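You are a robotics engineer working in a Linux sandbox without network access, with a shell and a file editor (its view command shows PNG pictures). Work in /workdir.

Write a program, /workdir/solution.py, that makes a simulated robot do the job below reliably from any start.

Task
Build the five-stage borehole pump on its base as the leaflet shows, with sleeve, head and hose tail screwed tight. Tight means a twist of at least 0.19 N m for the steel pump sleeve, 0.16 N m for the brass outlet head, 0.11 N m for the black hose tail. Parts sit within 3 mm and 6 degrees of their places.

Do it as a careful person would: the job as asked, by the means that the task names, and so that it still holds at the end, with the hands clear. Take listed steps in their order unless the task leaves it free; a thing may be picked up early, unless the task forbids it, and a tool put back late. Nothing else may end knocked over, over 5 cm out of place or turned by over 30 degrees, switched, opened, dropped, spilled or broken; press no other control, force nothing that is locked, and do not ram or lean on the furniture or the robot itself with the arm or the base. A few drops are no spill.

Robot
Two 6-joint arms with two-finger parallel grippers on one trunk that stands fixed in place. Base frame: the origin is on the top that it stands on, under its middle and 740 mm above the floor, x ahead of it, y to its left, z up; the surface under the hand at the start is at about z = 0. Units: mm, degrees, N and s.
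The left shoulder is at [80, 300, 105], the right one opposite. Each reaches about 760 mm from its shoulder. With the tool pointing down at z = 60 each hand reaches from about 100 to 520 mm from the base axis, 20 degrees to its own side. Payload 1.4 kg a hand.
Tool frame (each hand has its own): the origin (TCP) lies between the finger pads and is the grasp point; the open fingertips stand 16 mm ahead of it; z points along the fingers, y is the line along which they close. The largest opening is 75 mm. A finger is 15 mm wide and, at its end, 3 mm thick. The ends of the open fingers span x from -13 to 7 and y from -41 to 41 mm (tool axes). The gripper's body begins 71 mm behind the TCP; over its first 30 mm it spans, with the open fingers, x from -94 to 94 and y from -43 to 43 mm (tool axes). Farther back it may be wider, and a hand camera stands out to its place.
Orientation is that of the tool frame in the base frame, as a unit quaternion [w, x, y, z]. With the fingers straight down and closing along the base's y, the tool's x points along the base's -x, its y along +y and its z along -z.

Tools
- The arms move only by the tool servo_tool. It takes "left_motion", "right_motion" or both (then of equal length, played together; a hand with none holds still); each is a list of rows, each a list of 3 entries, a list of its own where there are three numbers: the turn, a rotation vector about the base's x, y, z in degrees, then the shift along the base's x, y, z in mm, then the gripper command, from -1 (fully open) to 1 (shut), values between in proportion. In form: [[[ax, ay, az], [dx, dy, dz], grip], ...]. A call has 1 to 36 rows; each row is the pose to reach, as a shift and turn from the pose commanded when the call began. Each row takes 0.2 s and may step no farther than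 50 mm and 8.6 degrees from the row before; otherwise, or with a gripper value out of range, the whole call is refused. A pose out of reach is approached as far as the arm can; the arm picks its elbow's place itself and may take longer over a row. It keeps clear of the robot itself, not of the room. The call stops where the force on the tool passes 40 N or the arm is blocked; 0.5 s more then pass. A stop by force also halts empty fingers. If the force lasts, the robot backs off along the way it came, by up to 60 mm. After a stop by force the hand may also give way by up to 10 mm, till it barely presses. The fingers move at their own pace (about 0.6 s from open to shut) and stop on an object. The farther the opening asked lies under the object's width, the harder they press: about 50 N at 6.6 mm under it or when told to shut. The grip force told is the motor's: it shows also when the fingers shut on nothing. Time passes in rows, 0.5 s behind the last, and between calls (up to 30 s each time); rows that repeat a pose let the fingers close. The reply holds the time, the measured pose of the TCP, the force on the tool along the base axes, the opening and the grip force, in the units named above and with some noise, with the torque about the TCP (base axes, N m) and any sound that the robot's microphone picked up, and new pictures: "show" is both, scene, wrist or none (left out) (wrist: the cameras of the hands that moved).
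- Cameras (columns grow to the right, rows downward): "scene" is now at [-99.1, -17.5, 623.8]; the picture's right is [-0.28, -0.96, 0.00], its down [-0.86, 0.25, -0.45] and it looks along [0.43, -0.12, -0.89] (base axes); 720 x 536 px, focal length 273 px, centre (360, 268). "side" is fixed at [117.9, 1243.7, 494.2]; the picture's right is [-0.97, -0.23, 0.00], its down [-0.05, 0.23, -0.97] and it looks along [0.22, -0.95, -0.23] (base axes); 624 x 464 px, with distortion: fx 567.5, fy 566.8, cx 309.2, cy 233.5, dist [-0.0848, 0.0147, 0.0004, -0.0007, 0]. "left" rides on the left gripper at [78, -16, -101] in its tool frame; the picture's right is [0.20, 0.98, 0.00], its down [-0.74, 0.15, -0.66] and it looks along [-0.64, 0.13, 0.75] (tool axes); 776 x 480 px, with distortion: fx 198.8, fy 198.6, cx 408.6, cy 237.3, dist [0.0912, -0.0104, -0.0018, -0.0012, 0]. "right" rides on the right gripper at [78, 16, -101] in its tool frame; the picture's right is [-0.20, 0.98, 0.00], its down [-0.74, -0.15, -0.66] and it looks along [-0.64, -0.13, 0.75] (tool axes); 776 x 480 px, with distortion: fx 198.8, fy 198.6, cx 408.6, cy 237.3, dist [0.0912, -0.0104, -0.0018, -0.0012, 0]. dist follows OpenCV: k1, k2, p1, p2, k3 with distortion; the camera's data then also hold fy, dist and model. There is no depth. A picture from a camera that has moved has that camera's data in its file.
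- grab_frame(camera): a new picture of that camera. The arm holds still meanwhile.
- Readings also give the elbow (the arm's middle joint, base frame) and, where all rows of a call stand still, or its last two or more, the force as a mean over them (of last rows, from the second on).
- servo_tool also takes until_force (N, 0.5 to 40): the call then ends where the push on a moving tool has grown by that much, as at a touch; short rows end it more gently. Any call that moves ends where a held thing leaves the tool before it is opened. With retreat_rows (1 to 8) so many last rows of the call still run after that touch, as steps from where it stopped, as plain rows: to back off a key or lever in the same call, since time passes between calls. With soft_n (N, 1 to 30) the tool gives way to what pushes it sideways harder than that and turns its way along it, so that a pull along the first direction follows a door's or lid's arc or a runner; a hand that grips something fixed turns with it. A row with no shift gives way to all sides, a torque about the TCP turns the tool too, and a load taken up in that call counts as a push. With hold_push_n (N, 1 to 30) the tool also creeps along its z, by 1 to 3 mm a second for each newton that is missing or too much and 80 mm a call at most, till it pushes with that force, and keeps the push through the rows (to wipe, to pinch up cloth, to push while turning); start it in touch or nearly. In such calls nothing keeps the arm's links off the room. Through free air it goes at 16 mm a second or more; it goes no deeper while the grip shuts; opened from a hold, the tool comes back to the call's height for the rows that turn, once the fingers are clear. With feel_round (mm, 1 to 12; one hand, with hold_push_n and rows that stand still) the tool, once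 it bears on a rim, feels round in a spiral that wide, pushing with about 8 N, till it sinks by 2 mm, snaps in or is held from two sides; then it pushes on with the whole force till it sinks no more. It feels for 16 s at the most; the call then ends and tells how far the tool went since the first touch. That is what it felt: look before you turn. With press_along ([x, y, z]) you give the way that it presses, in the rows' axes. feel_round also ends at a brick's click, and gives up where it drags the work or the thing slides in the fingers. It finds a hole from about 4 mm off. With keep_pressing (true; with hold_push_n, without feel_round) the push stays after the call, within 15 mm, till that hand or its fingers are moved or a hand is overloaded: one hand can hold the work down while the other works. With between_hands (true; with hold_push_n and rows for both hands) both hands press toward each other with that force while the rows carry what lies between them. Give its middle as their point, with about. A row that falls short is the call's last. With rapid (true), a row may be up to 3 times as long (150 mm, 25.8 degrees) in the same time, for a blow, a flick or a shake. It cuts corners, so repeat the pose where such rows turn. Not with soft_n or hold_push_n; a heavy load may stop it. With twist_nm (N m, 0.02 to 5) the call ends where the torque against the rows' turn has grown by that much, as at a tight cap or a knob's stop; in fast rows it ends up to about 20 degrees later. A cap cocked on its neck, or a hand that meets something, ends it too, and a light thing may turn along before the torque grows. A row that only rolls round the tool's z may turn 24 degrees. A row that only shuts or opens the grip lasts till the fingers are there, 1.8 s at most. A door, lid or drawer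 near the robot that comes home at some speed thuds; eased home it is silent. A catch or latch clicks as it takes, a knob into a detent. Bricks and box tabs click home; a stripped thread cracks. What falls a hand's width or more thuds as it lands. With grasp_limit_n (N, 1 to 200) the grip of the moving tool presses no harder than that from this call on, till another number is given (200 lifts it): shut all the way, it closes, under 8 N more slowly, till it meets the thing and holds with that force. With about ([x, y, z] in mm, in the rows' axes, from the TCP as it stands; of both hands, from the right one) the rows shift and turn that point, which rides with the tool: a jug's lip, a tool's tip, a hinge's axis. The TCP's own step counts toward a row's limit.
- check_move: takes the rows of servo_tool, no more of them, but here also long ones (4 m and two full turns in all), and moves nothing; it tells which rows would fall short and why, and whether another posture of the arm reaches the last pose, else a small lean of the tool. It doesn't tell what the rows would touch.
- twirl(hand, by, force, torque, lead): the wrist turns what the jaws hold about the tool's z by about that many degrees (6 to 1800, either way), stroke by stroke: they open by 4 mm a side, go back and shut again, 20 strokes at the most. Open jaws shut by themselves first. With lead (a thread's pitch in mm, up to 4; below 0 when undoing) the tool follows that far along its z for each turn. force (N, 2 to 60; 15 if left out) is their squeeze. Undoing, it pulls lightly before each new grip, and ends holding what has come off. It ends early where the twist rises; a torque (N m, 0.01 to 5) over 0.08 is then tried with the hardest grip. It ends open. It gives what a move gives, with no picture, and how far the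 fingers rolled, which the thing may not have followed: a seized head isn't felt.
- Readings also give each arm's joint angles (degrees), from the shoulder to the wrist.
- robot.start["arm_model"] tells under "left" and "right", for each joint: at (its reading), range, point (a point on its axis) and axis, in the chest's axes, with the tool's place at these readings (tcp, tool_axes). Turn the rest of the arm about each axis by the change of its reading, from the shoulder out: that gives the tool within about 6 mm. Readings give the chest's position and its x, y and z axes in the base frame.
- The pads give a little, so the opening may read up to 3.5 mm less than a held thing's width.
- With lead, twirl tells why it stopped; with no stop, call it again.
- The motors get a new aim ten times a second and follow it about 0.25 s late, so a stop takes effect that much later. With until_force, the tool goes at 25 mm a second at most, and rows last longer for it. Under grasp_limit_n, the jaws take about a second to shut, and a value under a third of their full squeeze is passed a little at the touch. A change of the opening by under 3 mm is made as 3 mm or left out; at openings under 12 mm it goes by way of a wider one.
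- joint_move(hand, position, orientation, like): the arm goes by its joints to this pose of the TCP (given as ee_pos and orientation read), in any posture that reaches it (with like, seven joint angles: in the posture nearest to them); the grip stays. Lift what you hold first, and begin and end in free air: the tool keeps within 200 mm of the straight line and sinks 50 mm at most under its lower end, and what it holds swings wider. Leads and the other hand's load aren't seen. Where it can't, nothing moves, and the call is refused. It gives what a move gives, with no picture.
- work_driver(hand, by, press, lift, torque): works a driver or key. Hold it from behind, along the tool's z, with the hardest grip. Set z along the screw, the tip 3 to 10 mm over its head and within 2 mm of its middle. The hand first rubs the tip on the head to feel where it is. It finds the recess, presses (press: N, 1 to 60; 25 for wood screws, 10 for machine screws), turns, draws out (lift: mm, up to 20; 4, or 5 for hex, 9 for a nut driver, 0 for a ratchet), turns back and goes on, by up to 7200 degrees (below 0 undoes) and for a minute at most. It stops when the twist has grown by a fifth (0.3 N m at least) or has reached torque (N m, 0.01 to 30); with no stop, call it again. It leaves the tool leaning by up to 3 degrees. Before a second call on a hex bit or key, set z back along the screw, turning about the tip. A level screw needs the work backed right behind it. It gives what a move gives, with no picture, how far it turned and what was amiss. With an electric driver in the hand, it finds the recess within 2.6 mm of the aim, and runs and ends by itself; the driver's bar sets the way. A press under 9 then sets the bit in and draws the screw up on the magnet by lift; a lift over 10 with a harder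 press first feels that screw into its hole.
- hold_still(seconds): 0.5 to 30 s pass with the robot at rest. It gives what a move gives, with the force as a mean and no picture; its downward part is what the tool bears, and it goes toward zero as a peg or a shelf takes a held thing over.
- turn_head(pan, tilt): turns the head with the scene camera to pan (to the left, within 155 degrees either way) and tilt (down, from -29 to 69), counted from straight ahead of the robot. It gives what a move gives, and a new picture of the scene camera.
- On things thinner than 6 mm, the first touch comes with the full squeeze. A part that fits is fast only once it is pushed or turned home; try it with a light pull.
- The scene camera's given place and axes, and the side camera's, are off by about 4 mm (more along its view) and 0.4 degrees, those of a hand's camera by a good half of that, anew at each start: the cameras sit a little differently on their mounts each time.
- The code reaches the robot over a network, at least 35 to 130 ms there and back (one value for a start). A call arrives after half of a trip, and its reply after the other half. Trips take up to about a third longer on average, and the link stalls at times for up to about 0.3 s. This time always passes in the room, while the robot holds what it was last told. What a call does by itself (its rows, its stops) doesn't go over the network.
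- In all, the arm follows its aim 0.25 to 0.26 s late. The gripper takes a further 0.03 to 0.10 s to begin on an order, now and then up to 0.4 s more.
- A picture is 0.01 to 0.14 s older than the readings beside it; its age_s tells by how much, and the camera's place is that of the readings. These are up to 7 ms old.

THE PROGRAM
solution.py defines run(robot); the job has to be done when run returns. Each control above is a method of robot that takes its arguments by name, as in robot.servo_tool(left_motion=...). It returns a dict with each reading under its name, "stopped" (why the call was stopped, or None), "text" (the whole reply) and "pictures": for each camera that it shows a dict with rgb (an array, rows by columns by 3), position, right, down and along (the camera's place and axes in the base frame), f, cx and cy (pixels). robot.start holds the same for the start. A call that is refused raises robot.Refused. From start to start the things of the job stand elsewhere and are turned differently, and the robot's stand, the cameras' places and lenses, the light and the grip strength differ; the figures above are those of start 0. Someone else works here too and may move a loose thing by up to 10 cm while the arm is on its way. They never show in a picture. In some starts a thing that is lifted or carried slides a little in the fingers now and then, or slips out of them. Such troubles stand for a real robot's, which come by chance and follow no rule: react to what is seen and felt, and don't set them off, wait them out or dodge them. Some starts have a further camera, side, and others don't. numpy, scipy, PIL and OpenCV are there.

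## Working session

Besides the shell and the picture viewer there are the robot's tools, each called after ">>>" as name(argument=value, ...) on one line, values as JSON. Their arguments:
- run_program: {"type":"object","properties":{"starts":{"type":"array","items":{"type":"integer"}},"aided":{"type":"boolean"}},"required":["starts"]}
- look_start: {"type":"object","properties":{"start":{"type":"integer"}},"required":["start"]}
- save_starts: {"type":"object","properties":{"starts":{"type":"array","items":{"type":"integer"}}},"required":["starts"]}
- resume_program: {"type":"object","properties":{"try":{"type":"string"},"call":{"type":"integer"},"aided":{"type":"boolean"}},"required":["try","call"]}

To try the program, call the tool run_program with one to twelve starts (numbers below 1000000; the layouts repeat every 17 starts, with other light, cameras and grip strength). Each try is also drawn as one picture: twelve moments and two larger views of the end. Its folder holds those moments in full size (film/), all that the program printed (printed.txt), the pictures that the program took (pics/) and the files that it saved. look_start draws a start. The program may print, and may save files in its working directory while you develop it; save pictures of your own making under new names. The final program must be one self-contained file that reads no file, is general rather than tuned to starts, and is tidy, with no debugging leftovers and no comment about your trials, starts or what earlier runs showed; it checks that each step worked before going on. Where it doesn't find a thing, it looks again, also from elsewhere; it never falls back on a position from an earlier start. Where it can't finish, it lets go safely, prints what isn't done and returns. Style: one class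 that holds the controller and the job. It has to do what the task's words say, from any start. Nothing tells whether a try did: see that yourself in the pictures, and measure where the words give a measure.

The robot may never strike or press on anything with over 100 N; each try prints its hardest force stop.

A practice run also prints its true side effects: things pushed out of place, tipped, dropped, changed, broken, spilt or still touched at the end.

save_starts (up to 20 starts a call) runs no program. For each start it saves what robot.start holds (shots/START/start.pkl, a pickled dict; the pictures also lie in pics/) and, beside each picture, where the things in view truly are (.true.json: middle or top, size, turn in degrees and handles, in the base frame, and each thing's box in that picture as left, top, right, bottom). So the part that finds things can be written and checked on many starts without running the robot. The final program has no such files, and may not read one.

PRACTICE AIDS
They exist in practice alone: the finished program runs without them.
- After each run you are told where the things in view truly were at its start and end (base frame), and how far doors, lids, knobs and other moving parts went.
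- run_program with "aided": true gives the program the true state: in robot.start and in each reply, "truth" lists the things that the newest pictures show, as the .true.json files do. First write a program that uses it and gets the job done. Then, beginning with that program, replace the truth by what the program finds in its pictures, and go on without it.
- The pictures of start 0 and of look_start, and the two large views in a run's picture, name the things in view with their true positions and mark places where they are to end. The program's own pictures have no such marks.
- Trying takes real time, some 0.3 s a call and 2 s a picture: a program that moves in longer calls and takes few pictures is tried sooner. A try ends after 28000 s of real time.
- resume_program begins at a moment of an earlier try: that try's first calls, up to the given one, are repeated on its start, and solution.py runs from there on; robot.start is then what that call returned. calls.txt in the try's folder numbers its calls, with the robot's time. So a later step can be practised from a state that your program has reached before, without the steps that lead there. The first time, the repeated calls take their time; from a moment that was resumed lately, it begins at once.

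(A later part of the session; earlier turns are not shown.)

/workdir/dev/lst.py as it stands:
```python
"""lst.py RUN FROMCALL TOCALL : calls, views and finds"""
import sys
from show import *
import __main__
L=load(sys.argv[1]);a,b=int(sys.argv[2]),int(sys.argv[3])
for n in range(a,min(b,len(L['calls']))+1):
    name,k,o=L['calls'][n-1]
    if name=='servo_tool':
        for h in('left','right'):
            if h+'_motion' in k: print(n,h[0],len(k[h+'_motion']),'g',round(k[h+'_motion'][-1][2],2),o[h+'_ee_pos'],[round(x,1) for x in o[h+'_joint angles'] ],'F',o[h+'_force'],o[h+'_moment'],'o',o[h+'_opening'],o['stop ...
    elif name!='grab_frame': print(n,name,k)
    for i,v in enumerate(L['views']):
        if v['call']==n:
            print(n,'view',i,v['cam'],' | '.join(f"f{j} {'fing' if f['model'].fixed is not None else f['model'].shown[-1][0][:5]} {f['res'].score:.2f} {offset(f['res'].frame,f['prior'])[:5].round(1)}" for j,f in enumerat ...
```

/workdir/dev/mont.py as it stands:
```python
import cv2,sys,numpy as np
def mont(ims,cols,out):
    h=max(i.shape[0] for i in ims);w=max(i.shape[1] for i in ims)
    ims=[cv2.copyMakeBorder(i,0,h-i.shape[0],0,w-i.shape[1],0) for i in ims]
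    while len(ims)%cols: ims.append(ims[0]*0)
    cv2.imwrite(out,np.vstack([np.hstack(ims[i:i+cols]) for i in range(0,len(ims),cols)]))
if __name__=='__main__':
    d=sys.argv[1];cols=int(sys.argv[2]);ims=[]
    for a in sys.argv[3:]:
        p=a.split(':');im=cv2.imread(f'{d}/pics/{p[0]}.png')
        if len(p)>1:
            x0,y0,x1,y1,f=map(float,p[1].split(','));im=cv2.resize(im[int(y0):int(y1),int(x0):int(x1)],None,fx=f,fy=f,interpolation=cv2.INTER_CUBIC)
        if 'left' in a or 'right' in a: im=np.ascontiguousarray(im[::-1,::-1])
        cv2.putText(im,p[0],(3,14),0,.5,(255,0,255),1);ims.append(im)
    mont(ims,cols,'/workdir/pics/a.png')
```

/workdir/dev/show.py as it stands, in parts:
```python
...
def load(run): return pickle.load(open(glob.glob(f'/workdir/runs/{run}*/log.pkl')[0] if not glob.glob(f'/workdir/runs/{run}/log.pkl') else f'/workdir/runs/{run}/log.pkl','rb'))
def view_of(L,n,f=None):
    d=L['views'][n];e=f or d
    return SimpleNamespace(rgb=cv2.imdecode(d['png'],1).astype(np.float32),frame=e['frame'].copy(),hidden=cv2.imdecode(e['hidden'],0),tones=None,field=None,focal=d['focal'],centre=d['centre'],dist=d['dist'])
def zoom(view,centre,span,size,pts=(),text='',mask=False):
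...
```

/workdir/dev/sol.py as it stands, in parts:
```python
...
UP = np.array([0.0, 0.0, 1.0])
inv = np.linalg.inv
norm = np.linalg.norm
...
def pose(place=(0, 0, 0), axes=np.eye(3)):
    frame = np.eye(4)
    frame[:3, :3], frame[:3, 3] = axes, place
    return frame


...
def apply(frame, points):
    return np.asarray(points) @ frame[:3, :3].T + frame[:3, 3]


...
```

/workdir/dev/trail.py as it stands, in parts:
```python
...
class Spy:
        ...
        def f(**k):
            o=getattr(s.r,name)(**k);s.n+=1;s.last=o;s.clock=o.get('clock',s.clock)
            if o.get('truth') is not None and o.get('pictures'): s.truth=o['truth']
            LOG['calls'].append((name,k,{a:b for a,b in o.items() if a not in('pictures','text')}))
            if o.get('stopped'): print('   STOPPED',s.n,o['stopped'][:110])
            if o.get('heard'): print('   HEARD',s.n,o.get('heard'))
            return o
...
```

```bash
cd /workdir/dev; grep -n "" ../runs/029_start107/out.txt | sed -n 1,40p | cut -c1-200; OMP_NUM_THREADS=1 python3 lst.py 029_start107 100 135 | cut -c1-220
```

```text
1:[0 0s v-1 f-1] ===== 0 strainer  
2:[32 83s v15 f15] [(6, array([ 0.3, -0.5,  1.7,  4. ,  3.6, -1. ])), (6, array([-0.7, -1. ,  0.9, -3.7, -0.2, -0.7]))] 16
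3:[32 83s v15 f15] ===== 0 strainer  
4:[33 83s v16 f15]  pick l h44 c20 strainer [395. 372.  15.] t0 b0 s1.51
5:[60 128s v26 f32]   enter True calls 10 rim 70.4 l [-1.2 -0.6 58.2] tilt [-0.3  0.6] F [-2.1  1.   3.4] o 58.7
6:[64 132s v28 f36]   inspect [-0.1 -0.2  0.4 -0.2 -0.2] 3.0 TRUE stra [370.0, -20.0] [32.0, 62.0] y-58.0 t0
7:[64 132s v28 f36] ===== 1 impeller  
8:[67 141s v29 f36]  pick r h40 c17 impeller [ 251. -133.    9.] t0 b0 s1.59
9:[91 190s v40 f55]   enter True calls 10 rim 177.3 r [ -0.1  -1.  165.2] tilt [-0.4  0. ] F [ 1.9 -0.4  0.3] o 15.5
10:[102 208s v42 f59]   inspect [-0.1 -0.   1.4  0.2 -0.2] 3.0 TRUE impe [370.0, -20.0] [72.0, 91.0] y28.0 t0
11:[102 208s v42 f59] ===== 2 diffuser  
12:[105 216s v43 f59]  pick r h36 c38 diffuser [ 396. -111.   10.] t0 b0 s1.43
13:[241 391s v116 f201]   enter False calls 114 rim 78.7 r [ 3.6  1.3 79.4] tilt [-1.  0.] F [-4.3 -0.2 11.8] o 52.5
14:[241 391s v116 f201] TROUBLE it doesn't find its way in
15:[248 406s v116 f201]   draw_off True r [ -1.4  -0.6 190.4] tilt [ 0.4 -0.1] F [-1.3 -0.2 -1.3] o 52.5
16:[254 419s v117 f202]  SET DOWN diffuser [ 440. -330.   10.] t0 b0 s2.00
17:[255 422s v117 f202] ===== 2 diffuser  
18:[256 422s v118 f202]  pick r h42 c21 diffuser [ 445. -327.   10.] t0 b0 s1.48
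19:[283 473s v128 f219]   enter True calls 10 rim 78.7 r [ 1.7 -0.2 71.6] tilt [-0.5 -0.2] F [-3.  -1.   6.1] o 52.5
20:[287 477s v130 f231]   inspect [ 0.8  0.3  1.1 -0.1  0.1] 3.0 TRUE diff [371.0, -20.0] [72.0, 91.0] y-135.0 t0
21:[287 477s v130 f231] ===== 3 impeller  
22:[290 491s v131 f231]  pick l h40 c20 impeller [360. 182.   9.] t0 b0 s1.49
23:[311 531s v138 f242]   enter True calls 4 rim 177.3 l [  0.1  -0.3 164.5] tilt [0.1 0. ] F [2.2 0.2 1. ] o 15.5
24:[325 557s v140 f246]   inspect [-0.  -0.   0.5 -0.7 -0.3] 3.0 TRUE impe [370.0, -20.0] [91.0, 110.0] y151.0 t0
25:[325 557s v140 f246] ===== 4 diffuser  
26:[328 566s v141 f246]  pick r h42 c22 diffuser [ 469. -441.   10.] t0 b0 s1.55
27:[356 617s v152 f264]   enter True calls 10 rim 97.7 r [ 1.3 -0.5 89.6] tilt [-0.7 -0.3] F [-1.9 -0.5  5.7] o 52.5
28:[360 621s v154 f275]   inspect [0.8 0.3 1.1 0.4 0.1] 3.0 TRUE diff [371.0, -20.0] [91.0, 110.0] y69.0 t0
29:[360 621s v154 f275] ===== 5 impeller  
30:[363 636s v155 f275]  pick r h40 c21 impeller [214.  93.   9.] t0 b0 s1.62
31:[389 685s v167 f295]   enter True calls 10 rim 177.3 r [ -0.3  -0.1 165.1] tilt [-0.3 -0.1] F [ 1.4 -0.2  0.6] o 15.5
32:[398 698s v169 f299]   inspect [-0.7 -0.4  0.3 -0.  -0.3] 3.0 TRUE impe [370.0, -20.0] [110.0, 129.0] y-147.0 t0
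33:[398 698s v169 f299] ===== 6 diffuser  
34:[401 707s v170 f299]  pick r h42 c23 diffuser [ 363. -240.   10.] t0 b0 s1.56
35:[420 749s v176 f308]   enter True calls 4 rim 116.7 r [  1.1   0.1 108.2] tilt [-0.7 -0.5] F [-3.  1.  5.] o 52.5
36:[424 753s v178 f318]   inspect [ 0.4 -0.2 -0.4  0.3 -0.3] 3.0 TRUE diff [371.0, -20.0] [110.0, 129.0] y-142.0 t0
37:[424 753s v178 f318] ===== 7 impeller  
38:[427 768s v179 f318]  pick r h40 c24 impeller [278. 173.   9.] t0 b0 s1.43
39:[451 814s v190 f337]   enter True calls 10 rim 177.3 r [  0.2   1.5 163.8] tilt [-0.1 -0.2] F [ 1.2 -0.3  1.2] o 15.2
40:[468 844s v192 f341]   inspect [-0.8 -0.4  0.3 -0.2 -0.8] 3.0 TRUE impe [370.0, -20.0] [129.0, 148.0] y-29.0 t0
100 r 10 g -0.08 [354.1, -98.0, 107.6] [25.2, 2.0, 0.0, 110.5, 41.0, 60.4, -40.2] F [1.3, 0.8, 0.0] [-0.04, -0.04, 0.01] o 40.6 
101 view 41 right f56 impel 0.78 [ 1.2  1.   1.5  0.7 -0.9] | f57 strai 0.76 [ 0.6 -0.6  0.4 -0.  -0.4]
102 view 42 left f58 impel 0.86 [ 1.3  0.8 -0.7 -0.7 -0.1] | f59 strai 0.73 [ 2.   0.3 -2.4  0.1  0.1]
103 r 18 g -0.08 [263.6, -354.4, 356.1] [-12.8, -45.5, 0.0, 100.9, 54.3, 93.0, 0.9] F [-0.1, 0.5, -1.1] [-0.01, -0.01, 0.03] o 40.6 
104 l 10 g -1.0 [265.4, 351.9, 361.5] [-15.3, -44.7, 0.0, 99.5, 54.6, 88.7, 0.3] F [0.4, 0.6, -0.7] [0.01, -0.03, 0.0] o 74.6 
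105 view 43 scene 
106 r 21 g -1.0 [400.9, -112.7, 63.9] [20.1, 20.4, 0.0, 95.9, 52.8, 56.4, -65.7] F [0.1, -0.2, 0.1] [0.01, 0.02, -0.03] o 74.6 
107 view 44 right f60 diffu 0.77 [ 1.3  1.6 -0.2  0.5 -0.7]
108 r 3 g -1.0 [392.2, -116.5, 53.8] [20.0, 19.9, 0.0, 98.8, 51.7, 56.3, -65.7] F [1.5, -0.1, 0.2] [-0.01, 0.02, -0.02] o 74.6 
109 view 45 right f61 diffu 0.76 [ 0.1 -0.6  0.4  0.  -0.1]
110 r 5 g -0.97 [392.9, -115.5, 21.7] [20.1, 22.1, 0.0, 103.5, 44.4, 56.4, -65.5] F [0.2, -0.1, 0.7] [-0.02, 0.04, -0.01] o 74.6 
111 r 3 g -0.97 [394.3, -115.9, 14.0] [20.0, 22.6, 0.0, 104.6, 42.5, 56.4, -65.7] F [0.4, 0.0, 1.8] [-0.03, 0.01, -0.01] o 74.6 
112 r 2 g -0.97 [396.2, -114.7, 18.5] [20.0, 22.6, 0.0, 103.7, 43.3, 56.3, -65.8] F [-0.4, -0.2, 0.2] [0.01, -0.02, -0.01] o 74.6 
113 r 2 g -0.97 [393.3, -117.4, 14.7] [19.9, 22.5, 0.0, 104.6, 43.0, 56.3, -65.8] F [1.0, 0.2, 0.7] [0.04, 0.03, -0.03] o 74.6 
114 r 3 g -0.97 [395.9, -114.2, 17.8] [20.1, 22.5, 0.0, 103.9, 42.9, 56.3, -65.5] F [-0.3, -0.2, -0.8] [0.01, -0.03, 0.04] o 74.6 
115 r 3 g 1.0 [395.8, -115.6, 17.5] [19.9, 22.5, 0.0, 103.9, 43.1, 56.3, -65.6] F [0.2, 0.4, 0.3] [-0.05, -0.01, -0.01] o 52.5 
116 r 4 g 1.0 [391.5, -116.0, 30.3] [20.1, 21.6, 0.0, 102.1, 47.0, 56.3, -65.6] F [-0.4, 0.1, -1.2] [0.0, 0.0, -0.03] o 52.5 
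117 r 4 g 1.0 [393.5, -116.3, 55.6] [20.0, 20.1, 0.0, 98.2, 52.2, 56.3, -65.6] F [-0.4, 0.6, -0.9] [0.03, -0.05, 0.02] o 52.5 
118 view 46 right f62 diffu 0.70 [ 0.7 -0.1 -0.8 -0.1  0.6]
119 r 16 g 1.0 [370.8, -27.8, 214.4] [41.1, 13.2, 0.0, 72.5, 61.5, 89.7, 0.0] F [-1.0, -0.5, -0.9] [-0.01, -0.05, 0.01] o 52.5 
120 l 12 g -1.0 [310.9, 144.4, 160.4] [38.3, -37.1, 0.0, 139.7, 18.8, 105.2, 14.1] F [-0.1, 0.4, 1.4] [0.02, 0.01, -0.05] o 74.6 
121 view 47 right f63 diffu 0.75 [-0.3 -0.3  0.5  0.1  0.2]
122 r 4 g 1.0 [371.3, -29.6, 203.2] [40.8, 11.8, 0.0, 77.0, 58.1, 89.6, -0.2] F [2.0, 0.7, 0.3] [-0.02, -0.01, -0.03] o 52.5 
123 view 48 right f64 diffu 0.74 [ 0.  -0.3 -0.   0.1 -0. ] | f65 impel 0.71 [ 3.2 -3.5  3.3  0.1  0.2]
124 r 7 g 1.0 [372.6, -33.0, 174.1] [40.1, 10.3, 0.0, 85.5, 51.2, 88.8, -0.9] F [1.4, 1.6, 0.7] [-0.05, 0.02, -0.04] o 52.5 
125 r 7 g 1.0 [372.7, -33.2, 144.5] [40.2, 10.0, 0.0, 92.5, 44.7, 89.1, -0.6] F [2.1, 1.1, 0.1] [-0.02, 0.02, 0.0] o 52.5 
126 r 7 g 1.0 [372.8, -32.6, 113.4] [40.3, 10.3, 0.0, 99.2, 37.6, 89.3, -0.8] F [-0.2, -0.5, 0.5] [0.0, 0.05, -0.01] o 52.5 
127 r 3 g 1.0 [374.3, -33.6, 104.1] [40.1, 10.6, 0.0, 101.1, 35.5, 89.3, -0.7] F [0.0, 0.1, -0.2] [0.02, -0.01, -0.04] o 52.5 
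128 r 2 g 1.0 [372.6, -33.3, 98.7] [40.1, 10.5, 0.0, 102.4, 34.1, 88.7, -1.0] F [0.4, 0.0, 0.6] [-0.02, 0.03, -0.06] o 52.5 
129 view 49 right f66 diffu 0.69 [ 0.2 -0.2 -0.3  0.  -0. ] | f67 impel 0.67 [-1.9  1.8 -1.2  0.3  0. ]
130 view 50 left f68 diffu 0.79 [ 2.3 -3.5 -1.7  0.4  0.2] | f69 impel 0.68 [-0.1 -0.3 -2.6  0.5  0.4]
131 r 2 g 1.0 [371.6, -32.3, 97.0] [40.4, 10.8, 0.0, 102.4, 34.2, 89.1, -0.4] F [-2.0, -0.6, -1.0] [-0.02, 0.01, 0.03] o 52.5 
132 view 51 right f70 diffu 0.69 [-0.  -0.2 -0.   0.   0. ] | f71 impel 0.68 [-1.7  0.7  0.5  0.2 -0. ]
133 view 52 left f72 diffu 0.77 [ 2.3 -2.9 -3.1  0.6  0.1] | f73 impel 0.67 [-0.3 -0.3 -2.8  0.4  0.3]
134 r 2 g 1.0 [371.0, -32.0, 96.2] [40.6, 10.9, 0.0, 102.3, 34.4, 89.5, -0.4] F [-1.1, -0.6, -0.2] [0.04, -0.03, -0.05] o 52.5 
135 view 53 right f74 diffu 0.70 [-0.1 -0.2  0.2  0.   0.2] | f75 impel 0.67 [-0.6 -0.4  0.6  0.2 -0.1]
```

```bash
cd /workdir/dev; OMP_NUM_THREADS=1 python3 show.py 029_start107 3 420 f70 f71 v51:90:80 f72 f73 v52:90:80
```

```text
(no output)
```

View /workdir/pics/a.png

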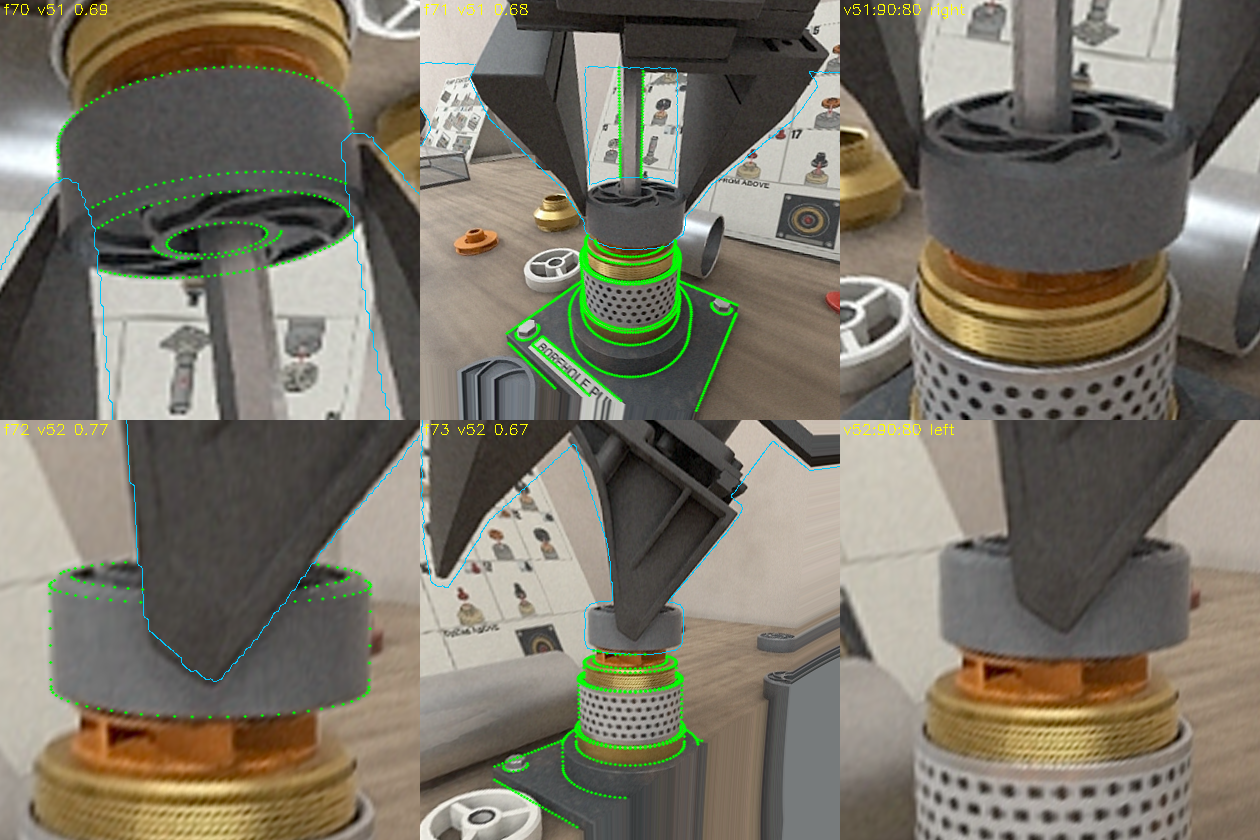

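```bash
cd /workdir/dev; cat > t50.py <<'E'
import sys
from show import *
L=load(sys.argv[1]);a,b=int(sys.argv[2]),int(sys.argv[3]);name=sys.argv[4];h=sys.argv[5]
np.set_printoptions(precision=1,suppress=True,linewidth=220)
for n in range(a,b+1):
    nm,k,o=L['calls'][n-1]
    if nm=='servo_tool' and h+'_motion' in k: print(n,'move',len(k[h+'_motion']),np.array(k[h+'_motion'][-1][1]),np.array(k[h+'_motion'][-1][0]),'->',o[h+'_ee_pos'],np.array(o[h+'_joint angles'])[[0,1,3,4,5,6]],'F',o[h+'_force'])
    for i,v in enumerate(L['views']):
        if v['call']==n and v['cam']!=h:
            F=[f for f in L['finds'] if f['view']==i]
            if len(F)<2: continue
            T=[t for t in v['truth'] if name in t['name'] and norm(np.array(t['centre'][:2])-v['base'][:2,3])<20]
            t=max(T,key=lambda t:t['foot_top_z'][1])
            rel=F[1]['prior']@inv(F[1]['res'].frame)@F[0]['res'].frame
            print('     believed',(F[0]['prior']-v['base'])[:3,3],'watcher',(rel-v['base'])[:3,3],'true',np.array(t['centre'][:2])-[370,v['base'][1,3]],t['foot_top_z'],t['tilt'],v['base'][:2,3])
E
OMP_NUM_THREADS=1 python3 t50.py 029_start107 126 185 diffuser right | cut -c1-200
```

```text
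126 move 7 [ -0.5   1.2 -45.7] [-1.6  1.7  1.5] -> [372.8, -32.6, 113.4] [40.3 10.3 99.2 37.6 89.3 -0.8] F [-0.2, -0.5, 0.5]
127 move 3 [ 1.1 -1.8 -9.1] [ 0.3  0.2 -0.9] -> [374.3, -33.6, 104.1] [ 40.1  10.6 101.1  35.5  89.3  -0.7] F [0.0, 0.1, -0.2]
128 move 2 [-2.8  3.2  1.1] [ 1.  -0.7  1.4] -> [372.6, -33.3, 98.7] [ 40.1  10.5 102.4  34.1  88.7  -1. ] F [0.4, 0.0, 0.6]
     believed [-2.1 -1.  82.2] watcher [ 0.3 -4.1 83.1] true [-1.   0.5] [84.0, 103.0] 0 [373.8 -23.5]
131 move 2 [-0.4  1.8 -1.4] [-1.5  0.8 -1.5] -> [371.6, -32.3, 97.0] [ 40.4  10.8 102.4  34.2  89.1  -0.4] F [-2.0, -0.6, -1.0]
     believed [-1.8 -2.1 81.7] watcher [ 0.8 -4.7 81.4] true [ 0.  -0.5] [82.0, 101.0] 0 [373.8 -23.5]
134 move 2 [-0.8  0.7 -0. ] [-0.4 -0.1  0.5] -> [371.0, -32.0, 96.2] [ 40.6  10.9 102.3  34.4  89.5  -0.4] F [-1.1, -0.6, -0.2]
     believed [-1.1 -2.8 80.8] watcher [-0.1 -4.5 80.6] true [-1.   0.5] [81.0, 100.0] 0 [373.8 -23.5]
137 move 6 [ -2.3   0.9 -24.5] [0.8 0.1 0.4] -> [372.7, -28.8, 91.0] [ 40.7  10.6 104.5  30.9  89.4  -0.3] F [-4.9, -4.9, 8.6]
138 move 4 [ 2.7 -1.1 24.4] [-0.1  0.2 -0.4] -> [371.0, -31.8, 96.2] [ 40.5  10.7 102.7  33.9  89.3  -0.4] F [-1.2, -1.3, -0.8]
     believed [-1.3 -2.8 81. ] watcher [-0.3 -4.  80.4] true [-2.   0.5] [81.0, 100.0] 0 [373.8 -23.5]
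141 move 2 [0.2 0.  0.3] [-0.5 -0.3 -0. ] -> [370.4, -31.6, 96.2] [ 40.8  10.7 102.7  34.   89.7  -0.4] F [-1.4, -0.9, -0.9]
     believed [-2.4 -2.4 80.8] watcher [-0.5 -4.1 80.5] true [-2.   0.5] [81.0, 100.0] 0 [373.8 -23.5]
144 move 2 [-1.6  1.6 -0.1] [1.  0.8 0.4] -> [369.7, -30.9, 96.3] [ 40.7  10.8 102.6  34.1  89.2  -0.4] F [-1.2, 0.0, -0.3]
     believed [-2.7 -1.7 80.9] watcher [-1.7 -2.9 80.6] true [-3.   1.5] [81.0, 100.0] 0 [373.8 -23.5]
147 move 6 [  2.   -4.1 -24.3] [-0.9 -0.9 -0.8] -> [372.0, -29.6, 90.6] [ 40.7  10.7 104.3  31.3  89.5  -0.3] F [-4.4, -3.6, 8.2]
148 move 4 [-0.5  2.5 24.4] [0.3 0.6 0.4] -> [370.6, -31.5, 95.8] [ 40.6  10.9 102.4  34.2  89.4  -0.4] F [-1.0, -2.1, -0.7]
     believed [-1.7 -2.4 80.3] watcher [-0.8 -3.3 80.2] true [-2.   1.5] [81.0, 100.0] 0 [373.8 -23.5]
151 move 2 [ 0.4 -0.5 -0.1] [-0.  0. -0.] -> [371.0, -31.8, 95.8] [ 40.6  11.  102.3  34.3  89.4  -0.4] F [-2.0, 0.9, -0.3]
     believed [-1.7 -2.2 80.5] watcher [-0.7 -3.5 80.2] true [-2.   1.5] [81.0, 100.0] 0 [373.8 -23.5]
154 move 2 [ 0.8 -0.6  8. ] [ 0.5 -1.1  0.5] -> [370.6, -32.3, 96.7] [ 40.6  10.9 102.2  34.6  89.4  -0.5] F [-1.1, -1.5, -0.5]
     believed [-2.6 -2.4 81.4] watcher [-1.2 -4.1 80.6] true [-3.   0.5] [81.0, 101.0] 0 [373.8 -23.5]
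157 move 6 [ -1.3  -0.4 -32.1] [-0.3  0.9 -0.5] -> [372.5, -30.5, 91.1] [ 40.6  11.1 103.6  32.3  89.4  -0.4] F [-4.4, -4.7, 7.6]
158 move 4 [ 1.1  1.  24.4] [-0.1  0.2  0. ] -> [371.6, -31.0, 95.6] [ 40.6  11.3 102.   34.4  89.3  -0.5] F [-1.6, -2.4, -0.8]
     believed [-1.7 -1.2 80. ] watcher [-0.4 -2.8 79.7] true [-1.   1.5] [80.0, 100.0] 0 [373.8 -23.5]
161 move 2 [0.1 0.3 8. ] [ 0.7 -0.8  0. ] -> [370.6, -30.7, 96.5] [ 40.7  11.2 101.9  34.7  89.4  -0.4] F [-1.2, -0.4, -0.9]
     believed [-2.7 -1.2 80.9] watcher [-0.6 -3.2 80.3] true [-2.   1.5] [81.0, 100.0] 1 [373.8 -23.5]
164 move 2 [3.9 1.6 2. ] [ 0.3 -1.3 -0.4] -> [371.7, -30.0, 98.3] [ 40.7  11.2 101.5  34.8  89.4  -0.4] F [-0.3, 0.0, -0.5]
     believed [-0.9 -1.1 82.6] watcher [-0.2 -1.8 82.6] true [-1.   2.5] [83.0, 102.0] 0 [373.8 -23.5]
167 move 7 [ -5.4  -2.1 -34.4] [-0.9  2.   0.4] -> [373.4, -30.3, 91.3] [ 40.6  11.  103.7  31.9  89.6  -0.4] F [-4.4, -4.4, 7.5]
168 move 4 [-2.9  4.1 32.5] [ 1.1 -0.3  0.8] -> [369.5, -30.2, 95.8] [ 40.7  10.9 102.5  34.1  89.1  -0.4] F [-0.7, 0.1, -0.5]
     believed [-3.3 -0.9 80.2] watcher [-1.4 -2.7 80.1] true [-2.   1.5] [81.0, 100.0] 0 [373.8 -23.5]
171 move 2 [ 3.5 -4.4 -0.1] [-0.7 -0.7 -1.7] -> [371.1, -31.9, 96.3] [ 40.6  10.9 102.4  34.2  89.4  -0.3] F [-0.7, -0.3, -1.5]
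     believed [-0.8 -3.2 80.8] watcher [-1.2 -3.3 80.4] true [-2.   1.5] [81.0, 100.0] 0 [373.8 -23.5]
174 move 2 [ 0.7 -0.5 -8. ] [-0.9  1.   1.5] -> [371.2, -32.8, 96.8] [ 40.5  11.  102.1  34.8  89.3  -1. ] F [-0.8, -0.2, -0.3]
     believed [-2.4 -2.8 81.2] watcher [-1.1 -4.  81.3] true [-2.   0.5] [81.0, 101.0] 1 [373.8 -23.5]
177 move 6 [ -1.6  -0.3 -24.7] [ 0.5  0.4 -1.1] -> [373.1, -30.6, 91.5] [ 40.5  11.1 103.6  32.2  89.2  -0.7] F [-5.6, -3.8, 7.8]
178 move 4 [ 4.2 -1.9 24.3] [-0.4 -0.   0.2] -> [372.5, -33.4, 96.3] [ 40.2  11.  102.1  34.5  89.   -0.8] F [-0.6, 0.1, -1.4]
     believed [-1.2 -3.2 81.1] watcher [-0.1 -4.3 80.8] true [-1.   0.5] [81.0, 100.0] 0 [373.8 -23.5]
181 move 2 [-1.8  2.2  0. ] [-0.5 -0.4  0.3] -> [371.5, -32.4, 96.7] [ 40.4  11.2 101.8  35.   89.1  -0.8] F [-1.7, -0.1, -2.2]
     believed [-2.3 -2.  81.3] watcher [-0.5 -3.9 81.4] true [-1.   0.5] [82.0, 101.0] 0 [373.8 -23.5]
184 move 2 [-1.3  1.4 -0.1] [ 0.2  0.2 -0.5] -> [371.0, -31.9, 96.9] [ 40.5  11.2 101.6  35.1  89.1  -0.6] F [-1.2, -0.8, -0.4]
```

```bash
cd /workdir/dev; for s in 115 112 8; do echo == $s; grep -A70 "===== 15 tail" ../runs/029_start$s/out.txt | head -48 | cut -c1-170; done
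```

```text
== 115
[784 1718s v219 f350] ===== 15 tail  
[787 1725s v220 f350]  pick r h44 c19 tail [ 331. -415.   23.] t0 b0 s1.76
[803 1750s v226 f358]    sight r [  2.5   0.6 241.5] tilt [-0.2  0. ] F [ 1.4 -0.2  0.7] o 23.4 TRUE tail [371.0, -17.0] [240.0, 291.0] y-19.0 t4
[807 1754s v228 f362]    sight r [  0.4   1.7 223.3] tilt [ 0.4 -0.1] F [ 2.6 -0.4  1. ] o 23.4 TRUE tail [369.0, -18.0] [223.0, 273.0] y-19.0 t4
[810 1756s v230 f366]    sight r [  0.4   0.7 223.3] tilt [-0.5 -0.2] F [ 0.6 -0.2  2. ] o 23.4 TRUE tail [370.0, -19.0] [222.0, 273.0] y-19.0 t4
[813 1760s v232 f370]    sight r [  0.2  -0.5 219.6] tilt [-1.6  0.1] F [0.2 0.9 3.4] o 23.4 TRUE tail [370.0, -20.0] [218.0, 270.0] y-19.0 t5
[816 1763s v234 f374]    sight r [ -0.7  -0.4 221.7] tilt [ 0. -0.] F [-2.1  0.1 -1.7] o 23.4 TRUE tail [370.0, -20.0] [221.0, 271.0] y-19.0 t4
[819 1766s v236 f378]    sight r [  0.4  -0.5 218.8] tilt [-2.7 -0. ] F [0.2 0.6 3.9] o 23.4 TRUE tail [370.0, -21.0] [217.0, 268.0] y-19.0 t5
[822 1770s v238 f382]    sight r [ -2.1  -0.3 221.8] tilt [ 1.2 -0.2] F [-2.1 -0.2 -1.7] o 23.4 TRUE tail [369.0, -21.0] [222.0, 270.0] y-19.0 t2
[825 1772s v240 f386]    sight r [  0.9  -1.8 222.9] tilt [0.3 0.1] F [ 1.4 -0.2  1.7] o 23.4 TRUE tail [372.0, -20.0] [222.0, 272.0] y-19.0 t4
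[828 1775s v242 f390]    sight r [  0.6  -1.7 223.9] tilt [-0.1  0. ] F [ 2.  -0.1  1.3] o 23.4 TRUE tail [372.0, -20.0] [223.0, 273.0] y-19.0 t4
[831 1778s v244 f394]    sight r [  0.1  -1.3 219.8] tilt [-1.5  0.1] F [ 0.4 -0.2  3.7] o 23.4 TRUE tail [371.0, -21.0] [218.0, 270.0] y-19.0 t5
[834 1781s v246 f398]    sight r [ -1.1  -0.9 221.1] tilt [ 0.3 -0.3] F [-1.1 -0.3 -1.3] o 23.4 TRUE tail [370.0, -21.0] [220.0, 270.0] y-19.0 t4
[837 1785s v248 f402]    sight r [ -0.4  -0.8 219.2] tilt [-1.3 -0.2] F [-0.5 -0.4  2.7] o 23.4 TRUE tail [370.0, -21.0] [218.0, 269.0] y-19.0 t5
[840 1788s v250 f406]    sight r [ -1.2  -0.9 221.2] tilt [0.7 0.1] F [-1.3  0.2 -1.5] o 23.4 TRUE tail [370.0, -21.0] [221.0, 270.0] y-19.0 t3
[843 1791s v252 f410]    sight r [ -0.8  -0.6 218.7] tilt [-1.4 -0.2] F [ 0.5 -0.5  2.9] o 23.4 TRUE tail [370.0, -21.0] [217.0, 268.0] y-19.0 t5
[846 1794s v254 f414]    sight r [  0.6  -1.1 220.2] tilt [-1.6  0.2] F [-2.2 -0.7 -0.5] o 23.4 TRUE tail [370.0, -21.0] [220.0, 270.0] y-19.0 t4
[849 1797s v256 f418]    sight r [  0.4  -0.9 218.2] tilt [-0.8 -0. ] F [-1.9 -0.   4.6] o 23.4 TRUE tail [370.0, -20.0] [218.0, 267.0] y-19.0 t3
[852 1800s v258 f422]    sight r [ -2.   -0.4 220.3] tilt [ 1.9 -0.1] F [-2.5 -0.3 -2.3] o 23.4 TRUE tail [369.0, -21.0] [221.0, 269.0] y-19.0 t2
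[855 1803s v260 f426]    sight r [  1.2  -1.2 223.3] tilt [-0.6  0.1] F [ 1.4 -0.6  0.8] o 23.4 TRUE tail [372.0, -20.0] [222.0, 273.0] y-19.0 t4
[858 1806s v262 f430]    sight r [ -1.7  -1.6 222.5] tilt [0.3 0. ] F [-1.3 -0.2 -3. ] o 23.4 TRUE tail [370.0, -21.0] [222.0, 272.0] y-19.0 t3
[861 1809s v264 f434]    sight r [ -0.   -1.1 219.3] tilt [-1.1  0.1] F [-0.8 -0.3  3.7] o 23.4 TRUE tail [370.0, -21.0] [218.0, 269.0] y-19.0 t5
[864 1812s v266 f438]    sight r [ -2.4  -1.  220.8] tilt [0.4 0. ] F [-0.6 -0.2 -1.2] o 23.4 TRUE tail [369.0, -22.0] [220.0, 270.0] y-19.0 t4
[867 1815s v268 f442]    sight r [ -2.    0.3 222.4] tilt [-0.1 -0.2] F [-0.8 -0.2 -1.6] o 23.4 TRUE tail [369.0, -20.0] [222.0, 271.0] y-18.0 t4
[870 1818s v270 f446]    sight r [ -0.3   0.  219. ] tilt [-1.1  0.1] F [0.2 0.5 3. ] o 23.4 TRUE tail [370.0, -20.0] [218.0, 268.0] y-18.0 t5
[873 1821s v272 f450]    sight r [ -0.6  -0.4 221.5] tilt [ 0.4 -0.1] F [-1.3  0.9 -1.4] o 23.4 TRUE tail [370.0, -20.0] [221.0, 270.0] y-19.0 t4
[876 1825s v274 f454]    sight r [  1.3  -0.9 220.1] tilt [-1.4  0. ] F [0.  1.3 3.5] o 23.4 TRUE tail [371.0, -20.0] [219.0, 270.0] y-19.0 t6
[879 1828s v276 f458]    sight r [ -1.9  -0.6 220.4] tilt [ 0.4 -0. ] F [-1.3 -0.4 -1.8] o 23.4 TRUE tail [369.0, -21.0] [220.0, 270.0] y-18.0 t4
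[882 1831s v278 f462]    sight r [ -1.7  -1.3 221.9] tilt [ 0.  -0.1] F [-0.6 -0.1 -1.5] o 23.4 TRUE tail [370.0, -22.0] [221.0, 271.0] y-19.0 t4
[885 1833s v280 f466]    sight r [ -1.4  -1.2 222.3] tilt [ 0.3 -0.1] F [-0.8  1.  -1.6] o 23.4 TRUE tail [370.0, -21.0] [221.0, 271.0] y-19.0 t4
[888 1837s v282 f470]    sight r [ -0.5  -0.9 219.2] tilt [-1.1  0.1] F [-0.4  0.9  2.9] o 23.4 TRUE tail [370.0, -21.0] [218.0, 269.0] y-19.0 t5
[891 1840s v284 f474]    sight r [ -1.4  -0.9 220.4] tilt [0.7 0. ] F [-2.6 -0.3 -1.6] o 23.4 TRUE tail [370.0, -21.0] [220.0, 269.0] y-19.0 t4
[894 1843s v286 f478]    sight r [ -0.2  -0.1 219. ] tilt [-1.4 -0.1] F [-0.3  1.   2.7] o 23.4 TRUE tail [369.0, -20.0] [217.0, 269.0] y-18.0 t6
[897 1847s v288 f482]    sight r [ -0.5  -0.6 221.6] tilt [-0.5  0. ] F [-2.3 -0.2 -1.4] o 23.4 TRUE tail [370.0, -20.0] [221.0, 271.0] y-18.0 t4
[900 1850s v290 f486]    sight r [  0.3  -2.  220.4] tilt [0.7 0. ] F [-2.3  0.1 -1.9] o 23.4 TRUE tail [372.0, -21.0] [220.0, 270.0] y-19.0 t3
[903 1852s v292 f490]    sight r [  1.3  -1.9 221.9] tilt [-0.2  0.1] F [ 1.4 -0.2  0.1] o 23.4 TRUE tail [372.0, -20.0] [221.0, 271.0] y-19.0 t4
[906 1856s v294 f494]    sight r [  1.2  -1.7 219.9] tilt [-1.2  0.1] F [ 0.7 -0.8  3. ] o 23.4 TRUE tail [372.0, -20.0] [219.0, 270.0] y-19.0 t5
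[906 1856s v294 f494]   enter False calls 102 rim 218.0 r [  1.2  -1.7 219.9] tilt [-1.2  0.1] F [ 0.7 -0.8  3. ] o 23.4
[906 1856s v294 f494] TROUBLE it doesn't find its way in
[909 1864s v294 f494]   draw_off True r [  0.4  -2.3 243.8] tilt [-0.   0.1] F [-1.  -0.8 -1.7] o 23.4
[915 1878s v295 f495]  SET DOWN tail [ 420. -240.   23.] t0 b0 s2.00
[916 1882s v295 f495] ===== 15 tail  
[917 1882s v296 f495]  pick r h44 c20 tail [ 427. -233.   23.] t0 b0 s1.59
[933 1907s v302 f503]    sight r [  3.8   0.8 239.6] tilt [-0.5  0. ] F [ 0.3 -0.3  1.2] o 23.4 TRUE tail [372.0, -16.0] [238.0, 289.0] y-19.0 t5
[937 1911s v304 f507]    sight r [  1.    0.8 221.9] tilt [-1.  -0.1] F [1.  0.5 1.2] o 23.4 TRUE tail [369.0, -18.0] [221.0, 271.0] y-18.0 t4
[940 1914s v306 f511]    sight r [ -2.1   0.8 220.4] tilt [0.5 0.1] F [-2.3 -0.2 -1.1] o 23.4 TRUE tail [367.0, -21.0] [221.0, 270.0] y-18.0 t2
[943 1916s v308 f515]    sight r [ -3.2   1.1 222. ] tilt [1.4 0. ] F [-1.1 -0.8 -1.5] o 23.4 TRUE tail [367.0, -21.0] [222.0, 270.0] y-18.0 t3
[946 1920s v310 f519]    sight r [ -0.6  -0.2 212.9] tilt [-1.1  0.2] F [ 0.1 -0.1  2.2] o 23.4 TRUE tail [369.0, -21.0] [212.0, 262.0] y-18.0 t4
== 112
[1011 2200s v248 f397] ===== 15 tail  
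[1014 2206s v249 f397]  pick r h44 c23 tail [ 437. -274.   23.] t0 b0 s1.76
[1030 2230s v255 f405]    sight r [  2.6   2.4 240.4] tilt [-0.8 -0.1] F [1.7 0.1 0.9] o 23.4 TRUE tail [371.0, 83.0] [239.0, 290.0] y172.0 t5
[1034 2234s v257 f409]    sight r [  2.2  -1.4 219.9] tilt [-1.   0.2] F [2.3 0.6 1.2] o 23.4 TRUE tail [371.0, 80.0] [220.0, 270.0] y173.0 t4
[1037 2237s v259 f413]    sight r [ -1.5  -1.  223.3] tilt [-0.4  0.1] F [-2.5 -0.6 -1.9] o 23.4 TRUE tail [370.0, 78.0] [223.0, 273.0] y173.0 t3
[1040 2239s v261 f417]    sight r [ -0.3  -2.4 221.7] tilt [0.7 0.3] F [-3.2 -0.3 -2.7] o 23.4 TRUE tail [372.0, 79.0] [222.0, 271.0] y172.0 t3
[1043 2243s v263 f421]    sight r [  1.6  -2.5 218.5] tilt [-1.2  0.3] F [ 0.9 -0.6  3.3] o 23.4 TRUE tail [372.0, 79.0] [218.0, 269.0] y172.0 t4
[1046 2246s v265 f425]    sight r [ -2.   -0.  223.7] tilt [ 0.1 -0.2] F [-2.2  0.1 -2. ] o 23.4 TRUE tail [369.0, 79.0] [224.0, 273.0] y173.0 t3
[1049 2248s v267 f429]    sight r [ -0.7  -0.6 223.6] tilt [-0.6 -0. ] F [-0.5  0.5 -0.9] o 23.4 TRUE tail [369.0, 79.0] [224.0, 273.0] y172.0 t3
[1052 2251s v269 f433]    sight r [ -0.7   0.1 211.8] tilt [2.4 0. ] F [ 2.6 -0.7  2.9] o 23.4 TRUE tail [370.0, 80.0] [213.0, 259.0] y173.0 t0
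[1052 2251s v269 f433]   enter True calls 21 rim 218.0 r [ -0.7   0.1 211.8] tilt [2.4 0. ] F [ 2.6 -0.7  2.9] o 23.4
[1056 2256s v271 f437]   inspect [-0.3 -0.3  0.3 -0.1  0.1] 3.0 TRUE tail [370.0, 80.0] [213.0, 259.0] y173.0 t0
[1056 2256s v271 f437] ===== 16 tighten  
[1067 2280s v272 f438]    stroke 100 tw 0.00 [ -0.3  -3.3 209.8]
[1074 2296s v272 f438]    stroke 100 tw 0.00 [ -0.2  -1.9 211.1]
[1081 2311s v272 f438]    stroke 100 tw 0.00 [ -0.   -1.5 210.3]
[1088 2326s v272 f438]    stroke 100 tw 0.00 [  0.1  -1.8 209.5]
[1095 2341s v272 f438]    stroke 100 tw 0.00 [  0.2  -1.8 209.4]
[1102 2357s v272 f438]    stroke 100 tw 0.00 [  0.2  -2.  209.7]
[1111 2374s v272 f438]    stroke 100 tw 0.00 [ -0.1  -1.7 208.3]
[1121 2393s v272 f438]    stroke 100 tw 0.00 [  0.6  -2.2 209. ]
[1130 2411s v272 f438]    stroke 100 tw 0.00 [  0.1  -1.9 208.2]
[1139 2429s v272 f438]    stroke 100 tw 0.00 [  0.1  -2.  208.1]
[1153 2453s v272 f438]    stroke 78 tw 0.75 [  0.4  -1.2 207.2]
[1159 2464s v272 f438]    stroke 6 tw 0.73 [  2.2   1.  207.5]
[1162 2470s v272 f438]   screwed tail left 3.0111111111111106
The pump is built.
sim 2476 real 4188 cpu 528
== 8
[757 1587s v221 f377] ===== 15 tail  
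[760 1594s v222 f377]  pick r h44 c22 tail [ 474. -193.   23.] t0 b0 s1.55
[775 1618s v227 f384]    sight r [  2.8   2.9 240.3] tilt [-0.6  0.1] F [ 1.4 -0.2  1.7] o 23.4 TRUE tail [370.0, -16.0] [240.0, 289.0] y127.0 t3
[779 1622s v229 f388]    sight r [ -1.2   0.6 221.8] tilt [1.2 0.1] F [1.9 0.2 0.7] o 23.4 TRUE tail [370.0, -20.0] [222.0, 270.0] y127.0 t2
[782 1625s v231 f392]    sight r [ -1.4   1.  217.7] tilt [-0.7 -0.1] F [ 0.1 -0.1  2.6] o 23.4 TRUE tail [369.0, -20.0] [217.0, 266.0] y127.0 t4
[785 1628s v233 f396]    sight r [ -0.5   0.7 220.6] tilt [0.1 0.1] F [-1.5  1.  -1.4] o 23.4 TRUE tail [370.0, -20.0] [220.0, 269.0] y127.0 t4
[788 1631s v235 f400]    sight r [ -1.4   0.4 213.4] tilt [-0.2  0.1] F [0.9 0.5 2.9] o 23.4 TRUE tail [369.0, -21.0] [213.0, 262.0] y127.0 t4
[788 1631s v235 f400]   enter True calls 12 rim 218.0 r [ -1.4   0.4 213.4] tilt [-0.2  0.1] F [0.9 0.5 2.9] o 23.4
[792 1636s v237 f404]   inspect [-0.   0.5  1.1  0.2  0.3] 3.0 TRUE tail [370.0, -20.0] [213.0, 259.0] y127.0 t0
[792 1636s v237 f404] ===== 16 tighten  
[803 1662s v238 f405]    stroke 100 tw 0.00 [  0.9  -3.2 209.2]
[810 1677s v238 f405]    stroke 100 tw 0.00 [  0.2  -1.1 210.8]
[817 1692s v238 f405]    stroke 100 tw 0.00 [ -0.3  -0.5 211. ]
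[824 1707s v238 f405]    stroke 100 tw 0.00 [ -1.   -0.4 210.2]
[831 1722s v238 f405]    stroke 100 tw 0.00 [ -1.5   0.2 209.9]
[839 1738s v238 f405]    stroke 100 tw 0.00 [ -0.5   0.4 211. ]
[848 1756s v238 f405]    stroke 100 tw 0.00 [ -1.1   0.2 209.6]
[857 1773s v238 f405]    stroke 100 tw 0.00 [ -1.6   0.1 210.2]
[866 1791s v238 f405]    stroke 100 tw 0.00 [ -2.    0.3 209.4]
[878 1812s v238 f405]    stroke 100 tw 0.00 [ -0.4   0.3 210.2]
[892 1837s v238 f405]    stroke 78 tw 0.61 [ -0.5   0.3 206.9]
[898 1847s v238 f405]    stroke 6 tw 0.65 [ -0.8   2.8 207.7]
[901 1853s v238 f405]   screwed tail right 3.0111111111111106
The pump is built.
sim 1860 real 3454 cpu 471
```

```bash
cd /workdir/dev; OMP_NUM_THREADS=1 python3 lst.py 029_start115 787 813 | cut -c1-220;  OMP_NUM_THREADS=1 python3 show.py 029_start115 4 330 f352 f353 f354 f355 f357 f361 f365 f369
```

```text
787 view 220 scene 
788 r 11 g -1.0 [341.3, -414.6, 93.5] [-21.5, -23.4, 0.0, 139.8, 17.6, 93.3, 7.9] F [0.3, 0.2, 0.9] [0.03, -0.02, 0.01] o 74.9 
789 view 221 right f351 tail 0.67 [-7.9 -8.5 -0.2 -0.6  0.5]
790 r 3 g -1.0 [332.7, -423.2, 95.2] [-24.0, -24.6, 0.0, 140.1, 18.6, 91.9, 5.6] F [2.4, 0.4, 0.4] [-0.01, -0.02, -0.03] o 74.9 
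791 view 222 right f352 tail 0.66 [-0.1  0.4  0.1 -0.3  0.2]
792 r 6 g -0.15 [334.7, -424.5, 58.5] [-23.5, -21.3, 0.0, 147.2, 7.8, 93.0, 5.4] F [-0.6, -1.1, 0.5] [0.0, 0.01, 0.02] o 42.9 
793 r 4 g -0.15 [333.6, -422.9, 48.9] [-23.6, -20.6, 0.0, 149.1, 5.1, 92.5, 5.4] F [-0.3, -0.8, -0.2] [-0.04, 0.06, 0.04] o 42.9 
794 r 3 g 1.0 [334.1, -422.8, 49.3] [-23.5, -20.6, 0.0, 149.1, 5.0, 92.6, 5.4] F [-0.3, -0.7, -0.5] [0.02, 0.02, 0.01] o 23.4 
795 r 5 g 1.0 [331.8, -422.9, 61.3] [-23.7, -22.0, 0.0, 146.4, 10.0, 92.5, 5.4] F [0.5, -1.0, -2.2] [0.01, -0.03, -0.03] o 23.4 
796 r 6 g 1.0 [330.8, -422.2, 90.8] [-23.6, -24.5, 0.0, 140.7, 18.4, 92.6, 5.5] F [-0.7, -0.3, -1.4] [-0.02, -0.02, -0.03] o 23.4 
797 view 223 right f353 tail 0.70 [ 0.6 -0.1 -0.6  0.1  3.7]
798 r 19 g 1.0 [359.7, -18.4, 302.4] [41.6, 3.1, 0.0, 71.9, 54.9, 86.3, 1.0] F [-1.1, -1.1, -1.9] [0.0, -0.02, -0.02] o 23.4 
799 l 10 g -1.0 [326.3, 150.1, 281.0] [38.2, -24.5, 0.0, 102.9, 47.7, 109.6, 12.5] F [-0.2, 0.0, 0.1] [0.02, 0.02, -0.03] o 74.9 
800 view 224 right f354 tail 0.79 [-0.  -0.   0.   0.   0.6]
801 r 4 g 1.0 [362.1, -18.5, 293.3] [41.7, 1.1, 0.0, 77.2, 50.4, 87.1, 1.4] F [1.2, 0.8, 0.7] [0.0, 0.01, 0.04] o 23.4 
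802 view 225 right f355 tail 0.75 [-0.   0.   0.  -0.   0.1] | f356 head 0.57 [ 2.8 -0.9  3.3  0.2 -0.1]
803 view 226 left f357 tail 0.55 [ 3.   3.3 -4.3  0.1 -0.8] | f358 head 0.56 [ 2.5  0.6 -1.4  0.3  0. ]
804 r 4 g 1.0 [361.2, -20.9, 282.1] [41.5, -0.4, 0.0, 81.4, 47.7, 87.1, 1.4] F [1.1, 1.5, 1.4] [-0.02, -0.03, 0.06] o 23.4 
805 r 3 g 1.0 [360.9, -20.4, 275.4] [41.4, -0.7, 0.0, 83.1, 46.5, 86.6, 1.1] F [2.2, 1.5, 1.0] [-0.02, -0.02, -0.02] o 23.4 
806 view 227 right f359 tail 0.71 [ 0.4  0.1 -0.4 -0.   0.2] | f360 head 0.60 [ 2.9  0.1 -0.4  0.8 -0.6]
807 view 228 left f361 tail 0.53 [ 2.2  2.9 -0.7 -0.7 -0.8] | f362 head 0.56 [ 2.3  1.  -1.1  0.3 -0. ]
808 r 2 g 1.0 [361.7, -21.5, 276.1] [41.1, -1.2, 0.0, 83.8, 45.8, 86.1, 0.9] F [0.6, 0.3, 2.0] [-0.03, 0.0, 0.0] o 23.4 
809 view 229 right f363 tail 0.72 [-0.1 -0.   0.1  0.  -0.5] | f364 head 0.59 [ 2.9  2.  -0.5  0.9 -0.8]
810 view 230 left f365 tail 0.53 [ 0.5  1.3 -1.5 -0.7 -0.5] | f366 head 0.55 [ 1.6  1.3 -1.1  0.2  0. ]
811 r 6 g 1.0 [362.0, -22.8, 271.4] [41.0, -2.7, 0.0, 87.1, 43.0, 86.4, 0.9] F [-0.5, 0.8, 3.4] [-0.07, 0.05, 0.02] o 23.4 
812 view 231 right f367 tail 0.68 [-0.  -0.   0.   0.  -0.2] | f368 head 0.59 [ 3.1  2.1 -1.5  0.  -0.2]
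813 view 232 left f369 tail 0.52 [ 1.5  1.4  0.1  0.1 -0.2] | f370 head 0.59 [ 2.2  1.1 -1.5  0.3  0. ]
```

View /workdir/pics/a.png

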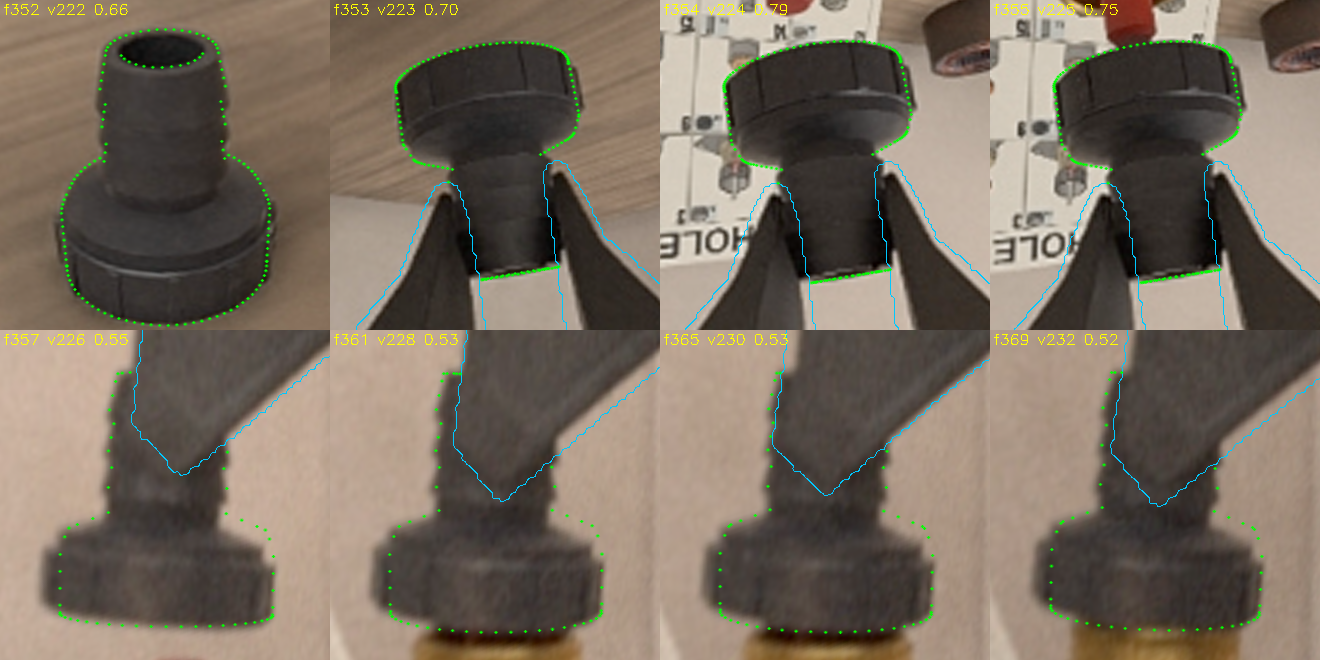

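```bash
cd /workdir/dev; cat > t51.py <<'E'
import sys
from show import *
ims=[]
for run in sys.argv[1:]:
    L=load(run);seen=0
    for j,f in enumerate(L['finds']):
        if f['model'].fixed is None and f['model'].shown[0][0]=='tail' and len(f['model'].shown)==1:
            v=view_of(L,f['view'],f);F=f['res'].frame@pose(UP*f['model'].shown[0][1])
            v.rgb=np.clip(v.rgb*2.2,0,255)
            if seen in (0,2,3,5): ims.append(zoom(v,apply(F,UP*20),66,330,(),f'{run[4:]} f{j}'))
            seen+=1
mont(ims,4,'/workdir/pics/a.png')
E
OMP_NUM_THREADS=1 python3 t51.py 029_start115 029_start112 029_start117
```

```text
(no output)
```

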